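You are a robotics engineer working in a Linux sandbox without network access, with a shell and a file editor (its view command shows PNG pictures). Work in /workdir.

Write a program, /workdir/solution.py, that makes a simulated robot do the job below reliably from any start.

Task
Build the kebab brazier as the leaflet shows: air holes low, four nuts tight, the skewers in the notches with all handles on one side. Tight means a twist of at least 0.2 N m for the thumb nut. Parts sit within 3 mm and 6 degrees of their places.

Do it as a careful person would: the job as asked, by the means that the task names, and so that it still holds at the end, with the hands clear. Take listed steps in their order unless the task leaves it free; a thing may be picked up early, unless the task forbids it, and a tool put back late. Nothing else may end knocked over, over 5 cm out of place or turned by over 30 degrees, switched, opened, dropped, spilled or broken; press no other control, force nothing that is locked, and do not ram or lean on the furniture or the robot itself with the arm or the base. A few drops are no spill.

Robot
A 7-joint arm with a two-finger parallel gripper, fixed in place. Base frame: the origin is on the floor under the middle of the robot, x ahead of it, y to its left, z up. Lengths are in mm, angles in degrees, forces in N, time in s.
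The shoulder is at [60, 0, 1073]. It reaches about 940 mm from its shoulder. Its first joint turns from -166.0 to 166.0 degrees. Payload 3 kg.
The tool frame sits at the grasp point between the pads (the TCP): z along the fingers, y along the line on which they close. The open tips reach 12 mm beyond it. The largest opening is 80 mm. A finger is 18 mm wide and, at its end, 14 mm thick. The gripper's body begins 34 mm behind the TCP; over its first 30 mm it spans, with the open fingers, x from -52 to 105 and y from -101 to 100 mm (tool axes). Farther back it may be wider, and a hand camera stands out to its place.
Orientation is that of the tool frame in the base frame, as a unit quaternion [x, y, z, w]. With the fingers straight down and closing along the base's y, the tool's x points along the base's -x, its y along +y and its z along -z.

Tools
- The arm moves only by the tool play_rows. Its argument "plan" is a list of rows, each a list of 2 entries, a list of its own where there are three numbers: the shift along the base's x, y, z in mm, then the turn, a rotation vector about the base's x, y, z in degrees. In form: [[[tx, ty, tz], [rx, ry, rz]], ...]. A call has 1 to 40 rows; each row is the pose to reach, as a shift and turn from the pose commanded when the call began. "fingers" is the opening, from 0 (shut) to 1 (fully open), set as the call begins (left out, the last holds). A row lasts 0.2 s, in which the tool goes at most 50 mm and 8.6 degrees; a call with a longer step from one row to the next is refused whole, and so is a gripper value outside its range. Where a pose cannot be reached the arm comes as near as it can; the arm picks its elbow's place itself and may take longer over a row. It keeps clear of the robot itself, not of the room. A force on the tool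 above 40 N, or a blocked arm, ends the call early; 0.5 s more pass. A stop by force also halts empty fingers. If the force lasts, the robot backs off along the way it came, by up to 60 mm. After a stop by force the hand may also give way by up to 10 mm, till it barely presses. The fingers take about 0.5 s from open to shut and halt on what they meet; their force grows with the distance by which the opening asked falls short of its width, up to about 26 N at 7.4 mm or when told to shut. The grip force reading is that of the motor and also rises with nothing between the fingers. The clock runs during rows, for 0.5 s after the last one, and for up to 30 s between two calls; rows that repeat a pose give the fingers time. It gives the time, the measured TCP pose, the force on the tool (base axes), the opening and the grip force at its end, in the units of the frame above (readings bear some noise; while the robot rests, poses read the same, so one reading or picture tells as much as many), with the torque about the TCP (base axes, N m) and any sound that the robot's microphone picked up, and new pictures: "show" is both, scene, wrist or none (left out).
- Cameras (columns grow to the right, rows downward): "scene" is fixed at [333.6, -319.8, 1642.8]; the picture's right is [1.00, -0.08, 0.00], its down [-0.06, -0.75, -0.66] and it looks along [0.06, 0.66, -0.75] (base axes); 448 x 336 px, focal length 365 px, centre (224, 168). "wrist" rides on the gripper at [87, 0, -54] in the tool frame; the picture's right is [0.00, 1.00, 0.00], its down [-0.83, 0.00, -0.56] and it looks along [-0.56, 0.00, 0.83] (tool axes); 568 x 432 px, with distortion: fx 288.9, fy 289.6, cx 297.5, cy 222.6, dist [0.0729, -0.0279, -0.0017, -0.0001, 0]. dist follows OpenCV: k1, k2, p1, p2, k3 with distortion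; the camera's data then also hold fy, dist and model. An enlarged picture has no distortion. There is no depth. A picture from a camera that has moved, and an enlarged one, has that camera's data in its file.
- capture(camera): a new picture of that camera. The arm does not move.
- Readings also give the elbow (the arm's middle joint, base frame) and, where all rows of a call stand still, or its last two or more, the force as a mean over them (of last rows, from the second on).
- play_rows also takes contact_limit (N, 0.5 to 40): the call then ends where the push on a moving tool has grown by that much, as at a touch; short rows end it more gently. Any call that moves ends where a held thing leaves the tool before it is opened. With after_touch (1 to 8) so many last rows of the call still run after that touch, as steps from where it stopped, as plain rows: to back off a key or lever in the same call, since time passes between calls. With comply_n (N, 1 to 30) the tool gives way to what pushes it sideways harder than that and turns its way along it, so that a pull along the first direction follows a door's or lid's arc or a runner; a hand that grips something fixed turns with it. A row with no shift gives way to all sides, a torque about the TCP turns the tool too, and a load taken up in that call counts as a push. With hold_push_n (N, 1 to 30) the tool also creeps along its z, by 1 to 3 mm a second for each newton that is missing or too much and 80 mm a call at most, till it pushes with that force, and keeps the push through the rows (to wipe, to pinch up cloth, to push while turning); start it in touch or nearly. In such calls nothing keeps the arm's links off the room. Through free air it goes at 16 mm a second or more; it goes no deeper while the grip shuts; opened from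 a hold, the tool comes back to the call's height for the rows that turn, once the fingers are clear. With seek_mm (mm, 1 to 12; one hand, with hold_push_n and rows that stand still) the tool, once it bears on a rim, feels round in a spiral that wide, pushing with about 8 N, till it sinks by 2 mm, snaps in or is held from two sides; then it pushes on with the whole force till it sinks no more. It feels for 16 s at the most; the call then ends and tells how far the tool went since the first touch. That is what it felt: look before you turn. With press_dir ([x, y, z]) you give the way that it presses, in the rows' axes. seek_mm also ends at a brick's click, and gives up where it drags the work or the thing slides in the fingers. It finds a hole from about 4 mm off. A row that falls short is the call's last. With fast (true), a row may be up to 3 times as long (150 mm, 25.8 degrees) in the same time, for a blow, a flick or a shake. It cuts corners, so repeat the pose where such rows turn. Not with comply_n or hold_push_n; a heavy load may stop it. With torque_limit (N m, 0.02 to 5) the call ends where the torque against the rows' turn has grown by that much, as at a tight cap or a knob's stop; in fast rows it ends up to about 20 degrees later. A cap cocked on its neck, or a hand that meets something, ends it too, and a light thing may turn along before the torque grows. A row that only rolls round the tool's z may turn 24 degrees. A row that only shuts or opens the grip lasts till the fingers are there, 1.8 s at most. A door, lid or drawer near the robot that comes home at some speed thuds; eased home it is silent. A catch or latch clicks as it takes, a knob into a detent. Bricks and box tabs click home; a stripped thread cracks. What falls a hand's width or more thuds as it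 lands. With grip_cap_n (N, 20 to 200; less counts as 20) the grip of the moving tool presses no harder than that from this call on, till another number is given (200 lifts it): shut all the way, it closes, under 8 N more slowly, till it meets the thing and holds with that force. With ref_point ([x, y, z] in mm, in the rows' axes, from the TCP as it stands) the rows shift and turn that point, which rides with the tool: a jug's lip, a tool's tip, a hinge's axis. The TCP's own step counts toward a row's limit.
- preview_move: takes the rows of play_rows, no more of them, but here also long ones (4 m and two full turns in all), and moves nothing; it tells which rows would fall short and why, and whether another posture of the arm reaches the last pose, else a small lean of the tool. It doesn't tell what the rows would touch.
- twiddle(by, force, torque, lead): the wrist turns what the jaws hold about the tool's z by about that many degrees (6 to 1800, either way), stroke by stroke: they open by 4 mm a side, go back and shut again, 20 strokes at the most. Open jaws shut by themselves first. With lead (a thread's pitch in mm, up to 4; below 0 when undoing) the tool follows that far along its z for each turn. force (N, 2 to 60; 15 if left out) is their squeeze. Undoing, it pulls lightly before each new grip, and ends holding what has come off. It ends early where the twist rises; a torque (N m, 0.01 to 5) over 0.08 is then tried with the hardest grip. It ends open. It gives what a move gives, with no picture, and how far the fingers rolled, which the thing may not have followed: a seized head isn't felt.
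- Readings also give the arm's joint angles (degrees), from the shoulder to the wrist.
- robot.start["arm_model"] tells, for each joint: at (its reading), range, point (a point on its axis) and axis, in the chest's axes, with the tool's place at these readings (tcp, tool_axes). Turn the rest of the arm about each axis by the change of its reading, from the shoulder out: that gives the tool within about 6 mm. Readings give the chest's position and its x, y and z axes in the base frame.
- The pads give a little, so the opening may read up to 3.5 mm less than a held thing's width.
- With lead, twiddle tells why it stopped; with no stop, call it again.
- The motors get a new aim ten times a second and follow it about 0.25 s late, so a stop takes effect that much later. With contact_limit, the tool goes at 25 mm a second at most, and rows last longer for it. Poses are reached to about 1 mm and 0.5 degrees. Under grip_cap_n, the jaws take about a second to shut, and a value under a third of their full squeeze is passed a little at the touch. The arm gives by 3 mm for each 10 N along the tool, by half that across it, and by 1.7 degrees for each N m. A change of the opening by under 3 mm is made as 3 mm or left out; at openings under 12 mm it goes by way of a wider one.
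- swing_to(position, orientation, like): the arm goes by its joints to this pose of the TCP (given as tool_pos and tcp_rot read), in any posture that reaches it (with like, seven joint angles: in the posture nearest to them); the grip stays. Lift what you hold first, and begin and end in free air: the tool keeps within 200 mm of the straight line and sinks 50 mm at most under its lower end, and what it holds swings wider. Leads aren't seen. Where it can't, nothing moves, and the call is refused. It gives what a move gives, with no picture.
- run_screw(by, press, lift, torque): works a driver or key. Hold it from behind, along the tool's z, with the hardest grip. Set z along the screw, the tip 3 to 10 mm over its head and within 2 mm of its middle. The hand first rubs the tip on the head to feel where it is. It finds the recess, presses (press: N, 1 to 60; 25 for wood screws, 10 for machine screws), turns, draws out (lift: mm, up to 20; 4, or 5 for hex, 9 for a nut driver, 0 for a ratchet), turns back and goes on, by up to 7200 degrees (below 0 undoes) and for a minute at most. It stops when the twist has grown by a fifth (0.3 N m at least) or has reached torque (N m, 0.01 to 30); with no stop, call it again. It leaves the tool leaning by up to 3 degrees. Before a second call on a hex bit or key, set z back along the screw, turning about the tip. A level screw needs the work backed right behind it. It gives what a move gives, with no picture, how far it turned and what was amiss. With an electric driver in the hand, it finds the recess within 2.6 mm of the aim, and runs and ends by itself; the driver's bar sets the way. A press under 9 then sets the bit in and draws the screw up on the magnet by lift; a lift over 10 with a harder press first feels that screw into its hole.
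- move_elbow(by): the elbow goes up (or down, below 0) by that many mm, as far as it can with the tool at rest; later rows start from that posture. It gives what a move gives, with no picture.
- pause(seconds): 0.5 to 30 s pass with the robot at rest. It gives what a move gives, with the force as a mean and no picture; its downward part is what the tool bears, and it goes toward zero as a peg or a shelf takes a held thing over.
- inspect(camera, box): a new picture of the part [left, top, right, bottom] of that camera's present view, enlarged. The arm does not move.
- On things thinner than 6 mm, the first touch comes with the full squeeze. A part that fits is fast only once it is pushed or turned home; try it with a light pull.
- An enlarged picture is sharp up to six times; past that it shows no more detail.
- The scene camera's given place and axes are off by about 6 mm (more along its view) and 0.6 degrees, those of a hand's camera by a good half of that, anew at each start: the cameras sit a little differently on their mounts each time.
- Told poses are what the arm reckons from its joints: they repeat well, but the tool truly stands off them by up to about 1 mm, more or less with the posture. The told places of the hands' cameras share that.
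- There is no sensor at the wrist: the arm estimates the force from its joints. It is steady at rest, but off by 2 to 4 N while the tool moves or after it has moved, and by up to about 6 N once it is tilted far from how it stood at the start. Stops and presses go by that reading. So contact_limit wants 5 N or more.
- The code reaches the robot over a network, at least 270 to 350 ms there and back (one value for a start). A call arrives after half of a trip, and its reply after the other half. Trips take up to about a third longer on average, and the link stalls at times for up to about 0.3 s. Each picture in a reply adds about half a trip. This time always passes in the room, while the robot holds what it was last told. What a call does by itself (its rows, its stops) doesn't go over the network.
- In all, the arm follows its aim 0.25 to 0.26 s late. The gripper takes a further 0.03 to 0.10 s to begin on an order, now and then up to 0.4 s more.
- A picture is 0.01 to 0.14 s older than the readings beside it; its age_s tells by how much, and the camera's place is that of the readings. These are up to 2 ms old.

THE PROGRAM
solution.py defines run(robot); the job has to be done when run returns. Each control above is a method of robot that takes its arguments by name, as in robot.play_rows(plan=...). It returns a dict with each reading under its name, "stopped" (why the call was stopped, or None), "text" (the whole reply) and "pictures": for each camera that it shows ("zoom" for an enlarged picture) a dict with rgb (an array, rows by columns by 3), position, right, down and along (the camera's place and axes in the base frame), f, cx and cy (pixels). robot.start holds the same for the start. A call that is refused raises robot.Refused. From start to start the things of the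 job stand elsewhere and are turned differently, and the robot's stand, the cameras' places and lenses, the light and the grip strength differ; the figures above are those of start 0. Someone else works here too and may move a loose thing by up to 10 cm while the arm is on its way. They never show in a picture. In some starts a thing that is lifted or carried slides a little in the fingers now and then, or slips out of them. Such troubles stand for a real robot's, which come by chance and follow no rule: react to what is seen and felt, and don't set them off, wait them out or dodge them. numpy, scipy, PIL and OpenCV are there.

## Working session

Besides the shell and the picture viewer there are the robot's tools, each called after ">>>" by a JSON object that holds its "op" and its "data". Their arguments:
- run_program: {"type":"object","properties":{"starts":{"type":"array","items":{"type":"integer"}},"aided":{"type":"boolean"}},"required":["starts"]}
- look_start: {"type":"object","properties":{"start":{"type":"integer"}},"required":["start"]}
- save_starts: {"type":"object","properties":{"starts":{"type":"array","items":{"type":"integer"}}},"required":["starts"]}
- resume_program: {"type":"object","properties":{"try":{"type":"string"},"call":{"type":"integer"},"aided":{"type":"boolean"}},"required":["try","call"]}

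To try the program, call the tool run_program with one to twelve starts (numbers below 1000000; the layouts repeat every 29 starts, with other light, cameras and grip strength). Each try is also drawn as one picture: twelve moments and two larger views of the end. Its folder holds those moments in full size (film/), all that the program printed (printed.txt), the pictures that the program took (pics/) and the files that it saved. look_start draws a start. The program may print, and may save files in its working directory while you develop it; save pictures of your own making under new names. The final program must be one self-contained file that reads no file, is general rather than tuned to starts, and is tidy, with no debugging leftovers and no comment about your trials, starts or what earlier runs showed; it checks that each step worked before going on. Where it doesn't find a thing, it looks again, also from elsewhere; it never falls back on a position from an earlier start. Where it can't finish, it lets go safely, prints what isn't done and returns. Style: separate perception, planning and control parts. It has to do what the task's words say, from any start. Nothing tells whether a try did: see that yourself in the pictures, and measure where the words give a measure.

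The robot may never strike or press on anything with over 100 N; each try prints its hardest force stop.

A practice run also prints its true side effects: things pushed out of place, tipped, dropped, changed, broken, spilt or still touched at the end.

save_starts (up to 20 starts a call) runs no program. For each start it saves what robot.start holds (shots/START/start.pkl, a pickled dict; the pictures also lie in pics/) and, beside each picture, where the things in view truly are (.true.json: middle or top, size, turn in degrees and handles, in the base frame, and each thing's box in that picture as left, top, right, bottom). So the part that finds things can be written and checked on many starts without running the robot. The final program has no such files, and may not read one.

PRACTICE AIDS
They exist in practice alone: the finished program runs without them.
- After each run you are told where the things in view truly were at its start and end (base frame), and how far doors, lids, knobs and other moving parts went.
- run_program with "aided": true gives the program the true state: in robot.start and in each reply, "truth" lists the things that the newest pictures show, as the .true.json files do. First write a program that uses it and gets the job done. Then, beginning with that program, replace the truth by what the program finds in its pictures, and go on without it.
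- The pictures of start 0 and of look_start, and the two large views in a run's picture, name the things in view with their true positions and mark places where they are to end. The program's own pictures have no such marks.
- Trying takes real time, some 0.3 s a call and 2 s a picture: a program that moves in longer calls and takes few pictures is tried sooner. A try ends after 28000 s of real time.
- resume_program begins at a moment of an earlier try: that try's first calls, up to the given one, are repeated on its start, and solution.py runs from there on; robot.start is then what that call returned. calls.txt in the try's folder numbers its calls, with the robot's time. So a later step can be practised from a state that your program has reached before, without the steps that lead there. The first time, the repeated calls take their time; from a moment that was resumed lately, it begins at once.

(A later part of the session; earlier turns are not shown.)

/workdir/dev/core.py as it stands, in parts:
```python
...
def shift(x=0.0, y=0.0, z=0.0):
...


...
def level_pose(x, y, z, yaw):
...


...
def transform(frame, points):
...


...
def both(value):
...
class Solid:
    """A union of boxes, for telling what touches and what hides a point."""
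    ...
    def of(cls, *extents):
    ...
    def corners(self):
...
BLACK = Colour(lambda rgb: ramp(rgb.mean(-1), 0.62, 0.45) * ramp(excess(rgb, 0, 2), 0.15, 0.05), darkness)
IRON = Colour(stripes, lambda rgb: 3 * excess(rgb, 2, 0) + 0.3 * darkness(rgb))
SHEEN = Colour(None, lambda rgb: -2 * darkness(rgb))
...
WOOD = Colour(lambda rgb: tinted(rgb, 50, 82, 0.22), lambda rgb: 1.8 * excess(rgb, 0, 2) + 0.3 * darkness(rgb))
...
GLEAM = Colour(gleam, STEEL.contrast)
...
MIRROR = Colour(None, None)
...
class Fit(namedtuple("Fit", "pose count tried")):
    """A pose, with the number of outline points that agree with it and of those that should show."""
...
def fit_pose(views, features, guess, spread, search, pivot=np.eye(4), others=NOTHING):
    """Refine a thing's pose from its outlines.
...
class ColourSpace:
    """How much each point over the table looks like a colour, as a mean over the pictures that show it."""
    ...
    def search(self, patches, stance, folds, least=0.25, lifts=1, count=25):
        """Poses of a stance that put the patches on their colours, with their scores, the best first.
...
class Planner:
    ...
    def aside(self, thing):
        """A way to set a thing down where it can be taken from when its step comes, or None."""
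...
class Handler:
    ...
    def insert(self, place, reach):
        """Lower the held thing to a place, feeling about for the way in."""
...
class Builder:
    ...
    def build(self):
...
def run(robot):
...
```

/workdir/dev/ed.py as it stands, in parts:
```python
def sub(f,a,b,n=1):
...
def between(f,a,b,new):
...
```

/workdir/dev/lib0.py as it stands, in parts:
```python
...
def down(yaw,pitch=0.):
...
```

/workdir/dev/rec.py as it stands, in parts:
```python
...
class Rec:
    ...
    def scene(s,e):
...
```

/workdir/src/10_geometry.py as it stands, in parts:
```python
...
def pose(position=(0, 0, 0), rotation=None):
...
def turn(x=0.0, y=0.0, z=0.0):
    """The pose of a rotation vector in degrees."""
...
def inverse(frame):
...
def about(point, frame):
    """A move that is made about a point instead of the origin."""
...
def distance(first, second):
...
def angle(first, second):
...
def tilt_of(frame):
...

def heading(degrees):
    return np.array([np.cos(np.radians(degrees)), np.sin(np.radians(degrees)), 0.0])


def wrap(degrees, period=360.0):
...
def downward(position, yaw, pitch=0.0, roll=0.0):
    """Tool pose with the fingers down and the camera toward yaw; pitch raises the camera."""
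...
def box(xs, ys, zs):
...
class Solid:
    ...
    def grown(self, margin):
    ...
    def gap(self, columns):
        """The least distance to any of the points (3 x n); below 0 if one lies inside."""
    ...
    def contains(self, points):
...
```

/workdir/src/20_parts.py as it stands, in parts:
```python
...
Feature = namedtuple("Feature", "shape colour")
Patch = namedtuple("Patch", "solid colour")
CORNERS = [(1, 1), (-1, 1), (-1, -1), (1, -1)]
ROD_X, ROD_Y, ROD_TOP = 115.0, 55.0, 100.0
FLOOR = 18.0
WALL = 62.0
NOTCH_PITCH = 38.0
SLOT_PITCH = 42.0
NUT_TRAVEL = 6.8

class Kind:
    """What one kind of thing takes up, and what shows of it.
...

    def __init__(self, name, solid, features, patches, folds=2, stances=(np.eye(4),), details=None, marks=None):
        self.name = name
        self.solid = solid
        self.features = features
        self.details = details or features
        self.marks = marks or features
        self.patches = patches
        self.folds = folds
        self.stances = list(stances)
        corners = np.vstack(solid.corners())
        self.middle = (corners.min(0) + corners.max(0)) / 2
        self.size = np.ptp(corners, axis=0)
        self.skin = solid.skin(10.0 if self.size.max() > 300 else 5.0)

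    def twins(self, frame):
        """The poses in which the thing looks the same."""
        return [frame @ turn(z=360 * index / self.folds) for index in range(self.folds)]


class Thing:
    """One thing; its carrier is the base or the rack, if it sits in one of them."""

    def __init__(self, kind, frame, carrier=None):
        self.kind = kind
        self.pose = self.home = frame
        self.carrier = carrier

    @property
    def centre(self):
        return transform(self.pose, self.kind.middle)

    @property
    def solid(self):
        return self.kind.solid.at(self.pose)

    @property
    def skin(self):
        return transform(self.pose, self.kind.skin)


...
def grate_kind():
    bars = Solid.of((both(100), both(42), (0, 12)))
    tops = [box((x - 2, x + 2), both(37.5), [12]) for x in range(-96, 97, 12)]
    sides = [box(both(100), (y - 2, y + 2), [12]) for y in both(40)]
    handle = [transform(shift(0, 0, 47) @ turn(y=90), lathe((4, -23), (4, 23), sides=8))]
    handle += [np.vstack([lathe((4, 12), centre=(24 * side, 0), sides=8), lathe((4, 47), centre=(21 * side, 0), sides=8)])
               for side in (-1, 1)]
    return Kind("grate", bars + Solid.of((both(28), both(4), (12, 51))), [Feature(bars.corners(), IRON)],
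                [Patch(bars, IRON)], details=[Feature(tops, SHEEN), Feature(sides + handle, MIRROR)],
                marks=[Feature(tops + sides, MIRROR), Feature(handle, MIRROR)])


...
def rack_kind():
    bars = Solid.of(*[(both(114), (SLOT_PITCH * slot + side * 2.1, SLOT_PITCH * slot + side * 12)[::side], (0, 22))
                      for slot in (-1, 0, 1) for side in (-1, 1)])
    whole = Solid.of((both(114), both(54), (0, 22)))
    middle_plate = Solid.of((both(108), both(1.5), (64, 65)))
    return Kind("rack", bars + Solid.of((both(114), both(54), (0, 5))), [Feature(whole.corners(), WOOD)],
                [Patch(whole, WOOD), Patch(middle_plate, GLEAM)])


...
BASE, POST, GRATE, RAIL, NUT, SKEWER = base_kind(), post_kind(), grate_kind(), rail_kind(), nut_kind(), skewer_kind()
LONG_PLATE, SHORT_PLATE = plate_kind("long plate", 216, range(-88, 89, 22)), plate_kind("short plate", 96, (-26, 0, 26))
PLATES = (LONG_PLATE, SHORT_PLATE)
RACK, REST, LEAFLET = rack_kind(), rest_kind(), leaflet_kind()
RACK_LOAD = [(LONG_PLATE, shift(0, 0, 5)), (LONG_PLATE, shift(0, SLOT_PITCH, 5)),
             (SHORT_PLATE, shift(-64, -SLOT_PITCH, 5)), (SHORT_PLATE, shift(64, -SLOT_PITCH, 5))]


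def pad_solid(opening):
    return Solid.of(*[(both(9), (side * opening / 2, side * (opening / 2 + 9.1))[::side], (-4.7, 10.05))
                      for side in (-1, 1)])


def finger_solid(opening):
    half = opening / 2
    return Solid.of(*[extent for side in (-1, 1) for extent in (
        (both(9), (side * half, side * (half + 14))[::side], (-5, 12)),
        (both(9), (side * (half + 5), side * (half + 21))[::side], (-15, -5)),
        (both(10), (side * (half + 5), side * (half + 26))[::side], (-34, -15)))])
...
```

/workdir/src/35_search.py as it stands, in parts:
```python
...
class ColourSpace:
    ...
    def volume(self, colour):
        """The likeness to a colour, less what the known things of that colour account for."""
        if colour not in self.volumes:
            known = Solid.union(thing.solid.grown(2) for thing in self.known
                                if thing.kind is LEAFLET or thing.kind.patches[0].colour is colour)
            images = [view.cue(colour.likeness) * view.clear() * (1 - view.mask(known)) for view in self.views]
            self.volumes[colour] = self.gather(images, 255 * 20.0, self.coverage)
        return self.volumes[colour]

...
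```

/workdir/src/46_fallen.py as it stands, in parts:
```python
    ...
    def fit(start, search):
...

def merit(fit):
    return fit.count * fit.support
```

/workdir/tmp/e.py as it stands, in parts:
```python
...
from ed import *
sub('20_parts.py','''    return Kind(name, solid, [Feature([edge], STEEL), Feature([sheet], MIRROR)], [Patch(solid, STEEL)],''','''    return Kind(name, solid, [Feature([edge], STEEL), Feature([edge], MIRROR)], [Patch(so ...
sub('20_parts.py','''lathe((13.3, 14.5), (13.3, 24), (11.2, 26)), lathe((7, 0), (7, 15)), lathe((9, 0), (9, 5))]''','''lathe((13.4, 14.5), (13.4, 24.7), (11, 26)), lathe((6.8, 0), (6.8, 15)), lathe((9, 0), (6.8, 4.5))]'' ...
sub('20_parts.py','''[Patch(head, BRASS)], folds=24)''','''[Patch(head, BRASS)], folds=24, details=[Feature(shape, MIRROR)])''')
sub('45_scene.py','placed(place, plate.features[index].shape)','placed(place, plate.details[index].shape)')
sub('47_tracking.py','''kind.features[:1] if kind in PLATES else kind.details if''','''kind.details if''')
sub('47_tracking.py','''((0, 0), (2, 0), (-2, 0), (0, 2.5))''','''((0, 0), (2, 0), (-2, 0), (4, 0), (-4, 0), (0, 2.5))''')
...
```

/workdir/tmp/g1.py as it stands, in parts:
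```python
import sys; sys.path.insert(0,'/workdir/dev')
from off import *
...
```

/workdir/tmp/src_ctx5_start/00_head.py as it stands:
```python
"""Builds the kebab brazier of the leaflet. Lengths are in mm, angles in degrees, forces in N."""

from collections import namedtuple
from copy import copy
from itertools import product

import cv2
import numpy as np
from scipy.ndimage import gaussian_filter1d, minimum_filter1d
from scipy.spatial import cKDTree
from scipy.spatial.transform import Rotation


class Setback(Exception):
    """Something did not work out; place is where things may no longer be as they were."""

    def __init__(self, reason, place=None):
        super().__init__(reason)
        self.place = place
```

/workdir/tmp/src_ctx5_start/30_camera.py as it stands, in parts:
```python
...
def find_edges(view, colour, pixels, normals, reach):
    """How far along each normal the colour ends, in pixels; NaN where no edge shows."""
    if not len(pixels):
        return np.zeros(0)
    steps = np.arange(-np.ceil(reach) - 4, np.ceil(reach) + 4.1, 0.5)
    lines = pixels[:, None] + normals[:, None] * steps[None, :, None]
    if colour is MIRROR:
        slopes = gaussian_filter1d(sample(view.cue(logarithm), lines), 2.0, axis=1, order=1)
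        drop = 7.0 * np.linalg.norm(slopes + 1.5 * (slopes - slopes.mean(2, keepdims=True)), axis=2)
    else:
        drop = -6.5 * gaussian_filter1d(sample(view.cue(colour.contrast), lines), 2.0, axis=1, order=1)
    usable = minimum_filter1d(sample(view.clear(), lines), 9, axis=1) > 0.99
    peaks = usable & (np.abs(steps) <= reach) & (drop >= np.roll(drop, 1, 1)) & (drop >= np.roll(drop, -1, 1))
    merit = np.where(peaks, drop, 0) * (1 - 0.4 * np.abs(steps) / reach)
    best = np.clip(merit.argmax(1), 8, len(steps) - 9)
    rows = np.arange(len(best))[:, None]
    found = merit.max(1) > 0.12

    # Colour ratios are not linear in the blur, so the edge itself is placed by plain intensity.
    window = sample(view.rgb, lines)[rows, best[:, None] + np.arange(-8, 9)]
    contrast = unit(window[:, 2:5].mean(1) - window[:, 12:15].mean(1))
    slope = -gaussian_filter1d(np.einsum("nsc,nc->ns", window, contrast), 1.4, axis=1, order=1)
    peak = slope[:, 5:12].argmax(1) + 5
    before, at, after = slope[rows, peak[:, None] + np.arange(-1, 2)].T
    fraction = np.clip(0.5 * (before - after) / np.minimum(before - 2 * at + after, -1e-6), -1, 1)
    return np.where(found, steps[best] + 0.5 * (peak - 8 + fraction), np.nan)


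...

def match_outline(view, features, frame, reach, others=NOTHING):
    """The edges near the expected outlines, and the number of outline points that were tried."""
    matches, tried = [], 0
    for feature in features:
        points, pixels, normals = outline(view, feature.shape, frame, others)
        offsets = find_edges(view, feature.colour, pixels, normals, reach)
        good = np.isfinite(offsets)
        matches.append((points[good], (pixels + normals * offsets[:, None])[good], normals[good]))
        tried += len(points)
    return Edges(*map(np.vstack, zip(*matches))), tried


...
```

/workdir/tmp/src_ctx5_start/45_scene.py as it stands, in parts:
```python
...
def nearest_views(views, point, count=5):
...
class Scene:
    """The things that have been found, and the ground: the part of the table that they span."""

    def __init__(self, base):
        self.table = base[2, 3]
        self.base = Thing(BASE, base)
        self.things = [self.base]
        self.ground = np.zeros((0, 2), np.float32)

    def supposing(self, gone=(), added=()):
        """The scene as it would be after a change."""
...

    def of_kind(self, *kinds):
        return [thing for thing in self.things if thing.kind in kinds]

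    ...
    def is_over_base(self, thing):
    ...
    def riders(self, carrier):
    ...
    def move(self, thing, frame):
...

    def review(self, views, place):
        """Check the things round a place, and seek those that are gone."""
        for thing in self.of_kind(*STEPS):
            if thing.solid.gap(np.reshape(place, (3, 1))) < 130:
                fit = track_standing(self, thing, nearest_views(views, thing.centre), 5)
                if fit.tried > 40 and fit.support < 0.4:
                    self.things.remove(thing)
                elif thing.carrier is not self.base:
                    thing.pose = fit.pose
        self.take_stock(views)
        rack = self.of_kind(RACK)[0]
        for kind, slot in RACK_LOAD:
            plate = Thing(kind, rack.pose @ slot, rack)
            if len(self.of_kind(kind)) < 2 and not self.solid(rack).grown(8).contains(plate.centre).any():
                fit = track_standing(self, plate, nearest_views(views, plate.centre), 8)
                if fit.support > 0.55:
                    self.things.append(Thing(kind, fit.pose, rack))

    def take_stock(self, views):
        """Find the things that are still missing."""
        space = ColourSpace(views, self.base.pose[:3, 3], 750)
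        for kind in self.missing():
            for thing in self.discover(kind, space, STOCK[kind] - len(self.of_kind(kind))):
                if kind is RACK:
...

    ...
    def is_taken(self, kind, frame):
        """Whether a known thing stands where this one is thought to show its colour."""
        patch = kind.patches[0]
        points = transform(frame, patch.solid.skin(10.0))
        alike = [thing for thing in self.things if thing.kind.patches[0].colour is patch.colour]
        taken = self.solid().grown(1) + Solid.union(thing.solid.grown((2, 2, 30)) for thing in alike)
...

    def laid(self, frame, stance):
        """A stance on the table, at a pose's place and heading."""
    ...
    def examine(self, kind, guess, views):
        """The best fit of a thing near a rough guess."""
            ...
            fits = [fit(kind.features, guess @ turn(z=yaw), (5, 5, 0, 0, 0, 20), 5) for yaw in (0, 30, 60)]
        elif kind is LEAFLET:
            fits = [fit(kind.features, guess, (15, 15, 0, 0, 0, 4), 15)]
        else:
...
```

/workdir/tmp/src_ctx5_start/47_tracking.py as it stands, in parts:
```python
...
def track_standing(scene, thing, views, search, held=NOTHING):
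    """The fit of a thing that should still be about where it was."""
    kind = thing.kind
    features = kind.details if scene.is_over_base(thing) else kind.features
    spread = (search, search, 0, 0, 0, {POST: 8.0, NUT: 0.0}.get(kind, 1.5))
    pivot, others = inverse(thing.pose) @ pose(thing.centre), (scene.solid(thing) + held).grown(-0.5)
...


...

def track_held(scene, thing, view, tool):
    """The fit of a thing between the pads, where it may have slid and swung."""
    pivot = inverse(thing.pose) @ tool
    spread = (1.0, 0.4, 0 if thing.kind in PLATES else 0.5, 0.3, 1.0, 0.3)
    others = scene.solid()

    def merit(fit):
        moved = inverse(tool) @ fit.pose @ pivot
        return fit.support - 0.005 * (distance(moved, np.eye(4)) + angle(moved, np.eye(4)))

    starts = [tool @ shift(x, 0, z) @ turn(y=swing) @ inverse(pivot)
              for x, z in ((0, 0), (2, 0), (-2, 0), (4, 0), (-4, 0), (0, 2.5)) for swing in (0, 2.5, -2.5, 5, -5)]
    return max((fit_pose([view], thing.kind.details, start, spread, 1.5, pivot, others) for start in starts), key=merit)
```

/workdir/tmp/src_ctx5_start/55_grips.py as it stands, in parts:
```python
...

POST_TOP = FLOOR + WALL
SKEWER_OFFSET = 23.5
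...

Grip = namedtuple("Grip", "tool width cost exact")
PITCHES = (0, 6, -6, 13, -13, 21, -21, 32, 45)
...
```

```bash
cd /workdir; cp -r src tmp/src_ctx6_start; cat dev/ed.py; python3 - <<'E'
import sys; sys.path.insert(0,'/workdir/dev')
from ed import *
sub('20_parts.py','''    def __init__(self, name, solid, features, patches, folds=2, stances=(np.eye(4),), details=None, marks=None):''',
'''    def __init__(self, name, solid, features, patches, folds=2, stances=(np.eye(4),), details=None, marks=None):''')
sub('20_parts.py','''    """One thing; its carrier is the base or the rack, if it sits in one of them."""

    def __init__(self, kind, frame, carrier=None):
        self.kind = kind
        self.pose = self.home = frame
        self.carrier = carrier
''','''    """One thing; its carrier is the base or the rack, if it sits in one of them."""

    def __init__(self, kind, frame, carrier=None, fallen=False):
        self.kind = kind
        self.pose = self.home = frame
        self.carrier = carrier
        self.fallen = fallen
        self.tight = False
''')
sub('20_parts.py','''    return Kind("grate", bars + Solid.of((both(28), both(4), (12, 51))), [Feature(bars.corners(), IRON)],
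                [Patch(bars, IRON)], details=[Feature(tops, SHEEN), Feature(sides + handle, MIRROR)],
''','''    return Kind("grate", bars + Solid.of((both(28), both(4), (12, 51))), [Feature(bars.corners(), IRON)],
                [Patch(bars, IRON), Patch(bars, BLACK)], details=[Feature(tops, SHEEN), Feature(sides + handle, MIRROR)],
''')
sub('20_parts.py','''    return Kind("rack", bars + Solid.of((both(114), both(54), (0, 5))), [Feature(whole.corners(), WOOD)],
                [Patch(whole, WOOD), Patch(middle_plate, GLEAM)])
''','''    tops = [corners[corners[:, 2] > 0] for corners in bars.corners()]
    return Kind("rack", bars + Solid.of((both(114), both(54), (0, 5))), [Feature(whole.corners(), WOOD)],
                [Patch(whole, WOOD), Patch(middle_plate, GLEAM)],
                marks=[Feature(whole.corners(), WOOD), Feature(tops, MIRROR)])
''')
sub('20_parts.py','''             (SHORT_PLATE, shift(-64, -SLOT_PITCH, 5)), (SHORT_PLATE, shift(64, -SLOT_PITCH, 5))]
''','''             (SHORT_PLATE, shift(-64, -SLOT_PITCH, 5)), (SHORT_PLATE, shift(64, -SLOT_PITCH, 5))]

POST_TOP = FLOOR + WALL
SKEWER_OFFSET = 23.5
SEATS = {POST: [shift(ROD_X * x, ROD_Y * y, FLOOR) for x, y in CORNERS],
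         LONG_PLATE: [shift(0, y, FLOOR) for y in both(ROD_Y)],
         SHORT_PLATE: [level_pose(x, 0, FLOOR, 90) for x in both(ROD_X)],
         GRATE: [shift(0, 0, FLOOR)],
         RAIL: [shift(0, y, POST_TOP) for y in both(ROD_Y)],
         NUT: [shift(ROD_X * x, ROD_Y * y, POST_TOP + 6) for x, y in CORNERS],
         SKEWER: [level_pose(NOTCH_PITCH * notch, -SKEWER_OFFSET, POST_TOP + 9, 90) for notch in range(-2, 3)]}
STEPS = list(SEATS)
''')
sub('35_search.py','''                                if thing.kind is LEAFLET or thing.kind.patches[0].colour is colour)''',
'''                                if thing.kind is LEAFLET or colour in thing.kind.colours)''')
sub('20_parts.py','''        self.patches = patches
''','''        self.patches = patches
        self.colours = [patch.colour for patch in patches]
''')
sub('45_scene.py','''        alike = [thing for thing in self.things if thing.kind.patches[0].colour is patch.colour]''',
'''        alike = [thing for thing in self.things if set(thing.kind.colours) & set(kind.colours)]''')
sub('45_scene.py','''        patch = kind.patches[0]
        points = transform(frame, patch.solid.skin(10.0))
''','''        points = transform(frame, kind.patches[0].solid.skin(10.0))
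''')
sub('45_scene.py','''        elif kind is LEAFLET:
''','''        elif kind is GRATE:
            rough = max((fit(kind.features, guess @ shift(along, across), (7, 7, 0, 0, 0, 4), 7)
                         for along, across in product((0, -12, 12), repeat=2)), key=merit).pose
            fits = [fit(kind.marks, rough @ shift(along), (3, 3, 0, 0, 0, 1.5), 3) for along in range(-16, 17, 4)]
        elif kind is LEAFLET:
''')
sub('46_fallen.py','''

def merit(fit):
    return fit.count * fit.support
''','')
sub('30_camera.py','''def match_outline(view''','''def merit(fit):
    return fit.count * fit.support


def match_outline(view''')
sub('30_camera.py','''    merit = np.where(peaks, drop, 0) * (1 - 0.4 * np.abs(steps) / reach)
    best = np.clip(merit.argmax(1), 8, len(steps) - 9)
    rows = np.arange(len(best))[:, None]
    found = merit.max(1) > 0.12
''','''    strength = np.where(peaks, drop, 0) * (1 - 0.4 * np.abs(steps) / reach)
    best = np.clip(strength.argmax(1), 8, len(steps) - 9)
    rows = np.arange(len(best))[:, None]
    found = strength.max(1) > 0.12
''')
between('55_grips.py','POST_TOP = FLOOR','Grip = namedtuple','')
E
head -12 src/55_grips.py; python3 dev/build.py;  python3 tmp/g1.py 18; python3 tmp/g1.py 8
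```

```text
def sub(f,a,b,n=1):
    f='/workdir/src/'+f if '/' not in f else f
    s=open(f).read(); assert a in s,(f,a); open(f,'w').write(s.replace(a,b,n))
def between(f,a,b,new):
    f='/workdir/src/'+f if '/' not in f else f
    s=open(f).read(); i=s.index(a); j=s.index(b,i) if b else len(s); open(f,'w').write(s[:i]+new+s[j:])
# ----------------------------------------------------------------------------
# Planning: the leaflet's steps, and the ways to take each thing
# ----------------------------------------------------------------------------

Grip = namedtuple("Grip", "tool width cost exact")
PITCHES = (0, 6, -6, 13, -13, 21, -21, 32, 45)
FINE_PITCHES = (*PITCHES, 17, -17, 26, -26, 38)


def grips(width, spots, pitches=PITCHES, rolls=(0,), yaws=(0,), exact=True):
    """Grips in a thing's own frame: at each spot (x, height of the fingertips, cost) with each lean of the tool.

built 2025 lines
{'name': 'coal grate', 'centre': [275.0, 648.0, 766.0], 'size': [200.0, 84.0, 51.0], 'yaw': -44.0, 'tilt': 0, 'foot_top_z': [740.0, 791.0]}
0.5024836601307189 [275.97 647.48 740.19] 136.82700406780685 (1788, 2519) [ 0.08 -0.59 -0.31  0.31]
0.30392156862745096 [909.14 517.09 740.19] 29.32007230024433 (246, 948) [ 626.86 -120.02   -0.31   77.35]
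0.291764705882353 [240.84 612.33 740.19] 142.69101852785573 (904, 1974) [-26.86 -28.27  -0.31  -1.22]
{'name': 'coal grate', 'centre': [315.0, 596.0, 766.0], 'size': [200.0, 84.0, 51.0], 'yaw': -45.0, 'tilt': 0, 'foot_top_z': [740.0, 791.0]}
0.5776470588235294 [314.71 594.82 740.53] 134.8723325811239 (1771, 2481) [ 0.99 -0.55  0.03  0.17]
0.35450980392156856 [237.16 562.27 740.53] 136.82700406780685 (688, 2718) [-80.42 -36.8    0.03   2.17]
0.2590849673202614 [748.81 655.39 740.53] 84.05087392736706 (664, 2378) [447.5   53.91   0.03 -48.64]
```

```bash
cd /workdir; python3 - <<'E'
import sys; sys.path.insert(0,'/workdir/dev')
from ed import *
between('00_head.py','class Setback',None,'''class Setback(Exception):
    """Something did not work out; the suspects are the things that may no longer be where they were."""

    def __init__(self, reason, *suspects):
        super().__init__(reason)
        self.suspects = suspects
''')
sub('10_geometry.py','''def heading(degrees):''','''def lean_of(tool):
    """How far the fingers point away from straight down."""
    return 180 - tilt_of(tool)


def roll_of(frame):
    """How far a pose's y is off the level."""
    return float(np.degrees(np.arcsin(min(abs(frame[2, 1]), 1))))


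def heading(degrees):''')
sub('20_parts.py','''    def __init__(self, kind, frame, carrier=None, fallen=False):
        self.kind = kind
        self.pose = self.home = frame
        self.carrier = carrier
        self.fallen = fallen
        self.tight = False
''','''    def __init__(self, kind, frame, carrier=None):
        self.kind = kind
        self.pose = self.home = frame
        self.carrier = carrier
        self.fallen = self.tight = False
        self.failed_grips = []
''')
sub('20_parts.py','''        return [frame @ turn(z=360 * index / self.folds) for index in range(self.folds)]
''','''        return [frame @ turn(z=360 * index / self.folds) for index in range(self.folds)]

    def resting(self, attitude):
        """The thing in an attitude, with its middle over the origin and its lowest point at height 0."""
        corners = np.vstack([piece for feature in self.marks for piece in feature.shape])
        return shift(*-transform(attitude, self.middle)[:2], -transform(attitude, corners)[:, 2].min()) @ attitude
''')
sub('20_parts.py','''[Feature(bars.corners(), IRON)],
                [Patch(bars, IRON), Patch(bars, BLACK)], details=[Feature(tops, SHEEN), Feature(sides + handle, MIRROR)],
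                marks=[Feature(tops + sides, MIRROR), Feature(handle, MIRROR)])''','''
                [Feature(tops + sides, MIRROR), Feature(handle, MIRROR)], [Patch(bars, IRON), Patch(bars, BLACK)],
                details=[Feature(tops, SHEEN), Feature(sides + handle, MIRROR)])''')
sub('20_parts.py','(12, 51))), \n','(12, 51))),\n')
sub('20_parts.py','''    return Kind("rack", bars + Solid.of((both(114), both(54), (0, 5))), [Feature(whole.corners(), WOOD)],
                [Patch(whole, WOOD), Patch(middle_plate, GLEAM)],
                marks=[Feature(whole.corners(), WOOD), Feature(tops, MIRROR)])
''','''    return Kind("rack", bars + Solid.of((both(114), both(54), (0, SLOT_FLOOR))),
                [Feature(whole.corners(), WOOD), Feature(tops, MIRROR)], [Patch(whole, WOOD), Patch(middle_plate, GLEAM)])
''')
sub('20_parts.py','SLOT_PITCH = 42.0\n','SLOT_PITCH, SLOT_FLOOR = 42.0, 5.0\n')
sub('20_parts.py','''RACK_LOAD = [(LONG_PLATE, shift(0, 0, 5)), (LONG_PLATE, shift(0, SLOT_PITCH, 5)),
             (SHORT_PLATE, shift(-64, -SLOT_PITCH, 5)), (SHORT_PLATE, shift(64, -SLOT_PITCH, 5))]
''','''RACK_LOAD = ([(LONG_PLATE, shift(0, y, SLOT_FLOOR)) for y in (0, SLOT_PITCH)]
             + [(SHORT_PLATE, shift(x, -SLOT_PITCH, SLOT_FLOOR)) for x in both(64)])
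''')
sub('45_scene.py','''            rough = max((fit(kind.features, guess @ shift(along, across), (7, 7, 0, 0, 0, 4), 7)
                         for along, across in product((0, -12, 12), repeat=2)), key=merit).pose
            fits = [fit(kind.marks, rough''','''            bed = [Feature(kind.patches[0].solid.corners(), IRON)]
            rough = max((fit(bed, guess @ shift(along, across), (7, 7, 0, 0, 0, 4), 7)
                         for along, across in product((0, -12, 12), repeat=2)), key=merit).pose
            fits = [fit(kind.features, rough''')
between('45_scene.py','    def review(self','    def take_stock','''    def forget(self, thing):
        if thing in self.things:
            self.things.remove(thing)
        if thing not in self.lost:
            self.lost.append(thing)

    def vacant(self, kind):
        """The seats of a kind that are still empty."""
        seated = [thing.pose for thing in self.of_kind(kind) if thing.carrier is self.base]
        seats = [self.base.pose @ seat for seat in SEATS[kind]]
        return [seat for seat in seats if all(distance(seat, taken) > 15 for taken in seated)]

''')
sub('45_scene.py','''        self.things = [self.base]
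''','''        self.things = [self.base]
        self.lost = []
''')
sub('45_scene.py','''    """The things that have been found, and the ground: the part of the table that they span."""''','''    """The things that have been found, those that have been lost, and the ground: the part of the table that they span."""''')
sub('45_scene.py','''    def of_kind(self''','''    @property
    def rack(self):
        return self.of_kind(RACK)[0]

    def of_kind(self''')
between('46_fallen.py','# -----',None,'''# ----------------------------------------------------------------------------
# Perception: finding a thing that has fallen or been moved, however it lies
# ----------------------------------------------------------------------------

Fall = namedtuple("Fall", "attitudes variants likenesses")


def leanings(rolls, pitches):
    return [turn(y=pitch) @ turn(x=roll) for roll, pitch in product(rolls, pitches)]


def slides(*lengths):
    return [shift(length) for length in lengths]


FLIP = leanings((0, 180), [0])
ROLLS = leanings(range(0, 360, 15), [0])
HOLES_HIGH = [shift(z=36) @ turn(x=180)]
RAIL_ROLLS = leanings((0, 20, -20, 45, -45, 90, -90, 124, -124), [0])
NUT_TURNS = FLIP + [turn(z=yaw) @ turn(y=80) for yaw in range(0, 360, 45)]
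POST_TURNS = [turn(z=roll) for roll in (0, 30, 60)]
FALLS = {POST: Fall(leanings([0], (0, 40, 70, 90)), POST_TURNS, POST_TURNS),
         LONG_PLATE: Fall(leanings([90], range(0, 41, 5)), ROLLS, slides(0, 22, -22, 44, -44) + HOLES_HIGH),
         SHORT_PLATE: Fall(leanings([90], range(0, 91, 15)), ROLLS, slides(0, 26, -26) + HOLES_HIGH),
         GRATE: Fall(leanings((0, 20, 40), (0, 12, -12, 25, -25)), slides(0, 4, -4), slides(0, 12, -12, 24, -24)),
         RAIL: Fall(leanings([0], (0, 7, 15, 25, 40)), RAIL_ROLLS, RAIL_ROLLS + slides(12, -12, 38, -38, 76, -76)),
         NUT: Fall(FLIP, NUT_TURNS, NUT_TURNS),
         SKEWER: Fall(leanings([0], (0, 15, 35, 60)), [turn(), turn(z=180)], leanings([0], (0, 5, -5, 10, -10)))}


def seek_fallen(scene, kind, space, hints=(), tries=5):
    """The best free fit of a kind of thing: at the hinted poses, or where its colour shows unaccounted for."""
    fall, others = FALLS[kind], scene.solid().grown(-1)
    middle = kind.patches[0].solid.frames[:, :3, 3].mean(0)
    swing = float(np.clip(1200 / kind.size.max(), 6, 25))
    spread = {NUT: (7, 7, 7, 25, 25, 0), SKEWER: (7, 7, 7, 0, 10, 10)}.get(kind, (7, 7, 7, 15, swing, swing))

    def fit(start, search):
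        views = nearest_views(space.views, transform(start, middle))
        found = fit_pose(views, kind.marks, start, spread, search, pose(middle), others)
        skin = transform(found.pose, kind.skin)
        sunk = (skin[:, 2] < scene.table - 6) | others.grown(-2).contains(skin)
        return found if sunk.mean() < 0.1 else found._replace(count=0)

    def best(start, changes, search):
        return max((fit(start @ about(middle, change), search) for change in changes), key=merit)

    hinted = max((fit(hint, 5) for hint in hints), key=merit, default=None)
    fits = [best(hinted.pose, fall.likenesses, 4)] if hinted else []
    guesses = [guess for attitude in fall.attitudes
               for guess in space.search(kind.patches, kind.resting(attitude), 1, 0.2, lifts=14, count=3)]
    guesses = [guess for _, guess in sorted(guesses, key=lambda entry: -entry[0])]
    for attempt in range(tries):
        if not guesses or attempt and any(each.support > 0.75 and each.count > kind.size.max() for each in fits):
            break
        guess = guesses.pop(0)
        fits.append(best(best(guess, fall.variants, 7).pose, fall.likenesses, 4))
        guesses = [other for other in guesses if distance(other, guess) > 10 or angle(other, guess) > 15]
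    return max(fits, key=merit, default=Fit(np.eye(4), 0, 0))


def levelled(kind, frame):
    """A round thing's pose, turned about its own axis till its y lies level."""
    if kind is SKEWER:
        return frame @ turn(x=np.degrees(np.arctan2(-frame[2, 1], frame[2, 2])))
    return frame @ turn(z=np.degrees(np.arctan2(frame[2, 1], frame[2, 0]))) if kind is NUT else frame


def is_seated(kind, frame, seat):
    along, across, up = transform(inverse(seat), transform(frame, kind.middle)) - kind.middle
    raised = NUT_TRAVEL + 5 if kind is NUT else 0
    return (np.hypot(along, across) < (2.5 if kind in (GRATE, SKEWER) else 4) and -4 < up < 3.5 + raised
            and min(angle(frame, twin) for twin in kind.twins(seat)) < (12 if kind in (NUT, POST) else 5))


def is_slotted(thing, rack):
    skin = transform(inverse(rack.pose), thing.skin)
    foot = skin[skin[:, 2] < RACK.size[2] - 6]
    return len(foot) > 10 and np.abs(wrap(foot[:, 1], SLOT_PITCH)).mean() < 4 and np.abs(foot[:, 1]).max() < 54


def settle(scene, thing, frame, views):
    """Take a lost thing back into the scene at a pose: in a seat, in the rack, on the table or anyhow."""
    kind = thing.kind
    thing.pose, thing.carrier, thing.tight = levelled(kind, frame), None, False
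    seats = [seat for seat in scene.vacant(kind) if is_seated(kind, thing.pose, seat)]
    if seats:
        thing.pose, thing.carrier = (pose(frame[:3, 3], seats[0][:3, :3]) if kind is NUT else seats[0]), scene.base
    elif kind in PLATES:
        thing.carrier = scene.rack if is_slotted(thing, scene.rack) else None
    elif kind is not SKEWER and tilt_of(frame) < 12 and abs(frame[2, 3] - scene.table) < 5:
        upright = scene.examine(kind, scene.laid(thing.pose, np.eye(4)), views)
        if kind in (NUT, POST) or tilt_of(frame) < 4:
            thing.pose = upright.pose
    thing.fallen |= kind is not SKEWER and tilt_of(thing.pose) > 12
    scene.lost.remove(thing)
    scene.things.append(thing)


def seek_lost(scene, views, centre, reach):
    """Seek the lost things round a point; gives those that were found."""
    found = []
    for thing in list(scene.lost):
        space = ColourSpace(views, np.r_[centre[:2], scene.table], reach, 140, known=scene.things, quorum=2.5)
        slots = [scene.rack.pose @ slot for kind, slot in RACK_LOAD if kind is thing.kind]
        fit = seek_fallen(scene, thing.kind, space, [thing.pose] + scene.vacant(thing.kind) + slots)
        if fit.support > 0.5 and fit.count > 40:
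            settle(scene, thing, fit.pose, views)
            found.append(thing)
    return found


def follow_carrier(scene, carrier, views):
    """Bring the pose of the base, the rack or the skewers' rest up to date."""
    kind = carrier.kind
    fit = track_standing(scene, carrier, nearest_views(views, carrier.centre), 6)
    if fit.tried > 150 and fit.support < 0.45:
        rest = scene.supposing([carrier, *scene.riders(carrier)])
        space = ColourSpace(views, carrier.pose[:3, 3], 260, 30, known=rest.things)
        fits = [track_standing(rest, Thing(kind, guess), nearest_views(views, guess[:3, 3]), 10)
                for _, guess in space.search(kind.patches[:1], np.eye(4), kind.folds, count=3)]
        fit = max([fit] + fits, key=merit)
    if fit.count > 100 and fit.support > 0.35:
        scene.move(carrier, min(kind.twins(fit.pose), key=lambda twin: angle(twin, carrier.pose)))


def review(scene, views, suspect):
    """Find a suspect thing anew, and with it all round it that is no longer as it was."""
    place = suspect.centre
    if suspect.kind in STEPS:
        scene.forget(suspect)
    near = [thing for thing in scene.things if thing.solid.gap(place[:, None]) < 130]
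    for thing in near:
        if thing.kind in (BASE, RACK, REST):
            follow_carrier(scene, thing, views)
    for thing in near:
        if thing.kind in STEPS:
            fit = track_standing(scene, thing, nearest_views(views, thing.centre), 4)
            if fit.tried > 40 and fit.support < {scene.base: 0.35, scene.rack: 0.5, None: 0.65}[thing.carrier]:
                scene.forget(thing)
            elif fit.tried > 40 and thing.carrier is not scene.base:
                thing.pose = fit.pose
    seek_lost(scene, views, place, 330)
''')
import os; os.rename('/workdir/src/46_fallen.py','/workdir/src/48_fallen.py')
sub('47_tracking.py','''    features = kind.details if scene.is_over_base(thing) else kind.features
''','''    toppled = tilt_of(thing.pose) > 12
    features = kind.marks if toppled else kind.details if scene.is_over_base(thing) else kind.features
''')
sub('47_tracking.py','''{POST: 8.0, NUT: 0.0}.get(kind, 1.5))''','''{POST: 8.0, NUT: 8.0 * toppled}.get(kind, 1.5))''')
between('47_tracking.py','def track_held',None,'''def track_held(scene, thing, view, tool):
    """The fit of a thing between the pads, where it may have slid and swung."""
    kind, pivot = thing.kind, inverse(thing.pose) @ tool
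    edgewise = roll_of(pivot) > 45
    spread = (1.0, 0.4, 0 if kind in PLATES and not edgewise else 0.5, 0.3, 1.0, 0.3)
    features, others = kind.marks if edgewise else kind.details, scene.solid()

    def likelihood(fit):
        moved = inverse(tool) @ fit.pose @ pivot
        return fit.support - 0.005 * (distance(moved, np.eye(4)) + angle(moved, np.eye(4)))

    starts = [tool @ shift(x, 0, z) @ turn(y=swing) @ inverse(pivot)
              for x, z in ((0, 0), (2, 0), (-2, 0), (4, 0), (-4, 0), (0, 2.5)) for swing in (0, 2.5, -2.5, 5, -5)]
    return max((fit_pose([view], features, start, spread, 1.5, pivot, others) for start in starts), key=likelihood)
''')
between('55_grips.py','# -----',None,'''# ----------------------------------------------------------------------------
# Planning: the ways to take each thing, and the ways to set it down short of its seat
# ----------------------------------------------------------------------------

Grip = namedtuple("Grip", "tool width cost exact sink")
PITCHES = (0, 6, -6, 13, -13, 21, -21, 32, 45)
FINE_PITCHES = (*PITCHES, 17, -17, 26, -26, 38)
TURNING_PITCHES = (0, 10, -10, 20, -20, -26, 30, -35, 38, 45, -45)


def grips(width, spots, pitches=PITCHES, rolls=(0,), yaws=(0,), exact=True):
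    """Grips in a thing's own frame: at each spot (x, height of the fingertips, cost) with each lean of the tool.

    Only an exact grip serves to put the thing in its seat; the others serve to set it aside.
    """
    found = []
    for (x, tips, cost), pitch, roll, yaw in product(spots, pitches, rolls, yaws):
        tool = downward((x, 0, 0), yaw, pitch, roll)
        rise = tips - transform(tool, box(both(9), [0], [12]))[:, 2].min()
        found.append(Grip(shift(z=rise) @ tool, width, cost + abs(pitch) / 5 + abs(roll) / 2, exact, 0.0))
    return found


def turning_grips(lying, width, spots, sink=0.0):
    """Grips on a thing that lies otherwise than it should; the hand goes on by sink if it touches nothing."""
    return [grip._replace(tool=inverse(lying) @ grip.tool, cost=10 + grip.cost / 2, sink=sink)
            for grip in grips(width, spots, TURNING_PITCHES, yaws=(0, 180), exact=False)]


def plate_grips(kind, spots, high):
    flat, overturned = kind.resting(turn(x=90)), kind.resting(turn(x=180))
    return (grips(3, spots, PITCHES[:7]) + grips(3, [spots[0], high], (32, -32, 45, -45), exact=False)
            + turning_grips(flat, 60, [(0, -4, 0)]) + turning_grips(flat, 60, [(0, 0.7, 8)], sink=2.5)
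            + turning_grips(overturned, 3, [(0, 44, 0)]))


GRIPS = {POST: grips(22, [(0, 42, 0), (0, 45, 4)], FINE_PITCHES)
         + grips(22, [(0, 48, 12)], FINE_PITCHES, exact=False)
         + grips(31, [(0, 42, 14), (0, 46, 18)], FINE_PITCHES, yaws=(22, -22, 45), exact=False)
         + turning_grips(POST.resting(turn(y=90)), 22, [(14, 3, 0), (0, 3, 4), (20, 8, 6), (-18, 6, 12)])
         + turning_grips(POST.resting(turn(y=180)), 22, [(0, 42, 0)]),
         LONG_PLATE: plate_grips(LONG_PLATE, [(27, 42, 0), (36, 42, 3)], (0, 42, 3)),
         SHORT_PLATE: plate_grips(SHORT_PLATE, [(0, 44, 0)], (24, 44, 3)),
         GRATE: grips(8, [(0, 35, 0)]) + grips(8, [(0, 41, 8)], exact=False),
         RAIL: grips(6, [(0, 8, 0)]) + grips(6, [(19, 9, 12), (-19, 9, 12)], exact=False)
         + turning_grips(shift(0, 3, 11) @ turn(x=90), 6, [(0, 15, 0)])
         + turning_grips(shift(0, -3, 11) @ turn(x=-90), 6, [(0, 15, 0)]),
         NUT: grips(26, [(0, 14, 0)], [0]) + grips(26, [(0, 14, 0)], FINE_PITCHES[1:], exact=False)
         + turning_grips(NUT.resting(turn(y=90)), 26, [(6, 4, 0), (6, 8, 4)])
         + turning_grips(NUT.resting(turn(y=180)), 26, [(0, 1.5, 0), (0, 5, 8)]),
         SKEWER: grips(16, [(-70, -6, 0), (-90, -6, 5), (-105, -6, 10)], PITCHES, (0, 10, -10, 20, -20), (0, 180))
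         + grips(5, [(5, -6, 10), (-35, -5, 13), (45, -6, 13), (5, -4.5, 14), (45, -3.2, 20)], PITCHES, (0,), (0, 180))}
TOW_GRIPS = grips(3, [(0, 26, 0)], [0]) + grips(3, [(0, 38, 2), (30, 38, 8)], PITCHES[:5])

Halt = namedtuple("Halt", "rank site release rest")
TABLE, SLOT, RACK_TOP = "table", "slot", "top of the rack"


def halt(kind, rank, release, rest=None, site=TABLE):
    """Let go in one attitude, a thing comes to rest in another; rank is how many more halts it may need."""
    return Halt(rank, site, kind.resting(release), kind.resting(release if rest is None else rest))


HALTS = {POST: [halt(POST, 0, turn()), halt(POST, 1, turn(y=90))],
         GRATE: [halt(GRATE, 0, turn())],
         RAIL: [halt(RAIL, 0, turn()), halt(RAIL, 0, turn(x=52), turn(), RACK_TOP), halt(RAIL, 1, turn(x=90))],
         NUT: [halt(NUT, 0, turn()), halt(NUT, 0, turn(y=15), turn()),
               *[halt(NUT, 1, turn(y=tilt), turn(y=73)) for tilt in (73, 90, 108)], halt(NUT, 2, turn(y=180))],
         SKEWER: [halt(SKEWER, 0, SKEWER.stances[0])],
         **{kind: [halt(kind, 0, turn(), site=SLOT), halt(kind, 1, turn(y=90), site=SLOT), halt(kind, 2, turn(x=90))]
            for kind in PLATES}}
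''')
E
python3 - <<'E'
import sys; sys.path.insert(0,'/workdir/dev')
import subprocess; subprocess.run('python3 /workdir/dev/build.py',shell=True)
from off import *
for k in GRIPS: print(k.name,len(GRIPS[k]))
print(SKEWER.resting(SKEWER.stances[0]), SKEWER.stances[0])
E
```

```text
built 2163 lines
post 236
long plate 88
short plate 81
grate 18
rail 71
nut 102
skewer 360
[[ 1.    0.    0.03  0.  ]
 [ 0.    1.    0.    0.  ]
 [-0.03  0.    1.    6.08]
 [ 0.    0.    0.    1.  ]] [[ 1.    0.    0.03 -0.05]
 [ 0.    1.    0.    0.  ]
 [-0.03  0.    1.    6.02]
 [ 0.    0.    0.    1.  ]]
```

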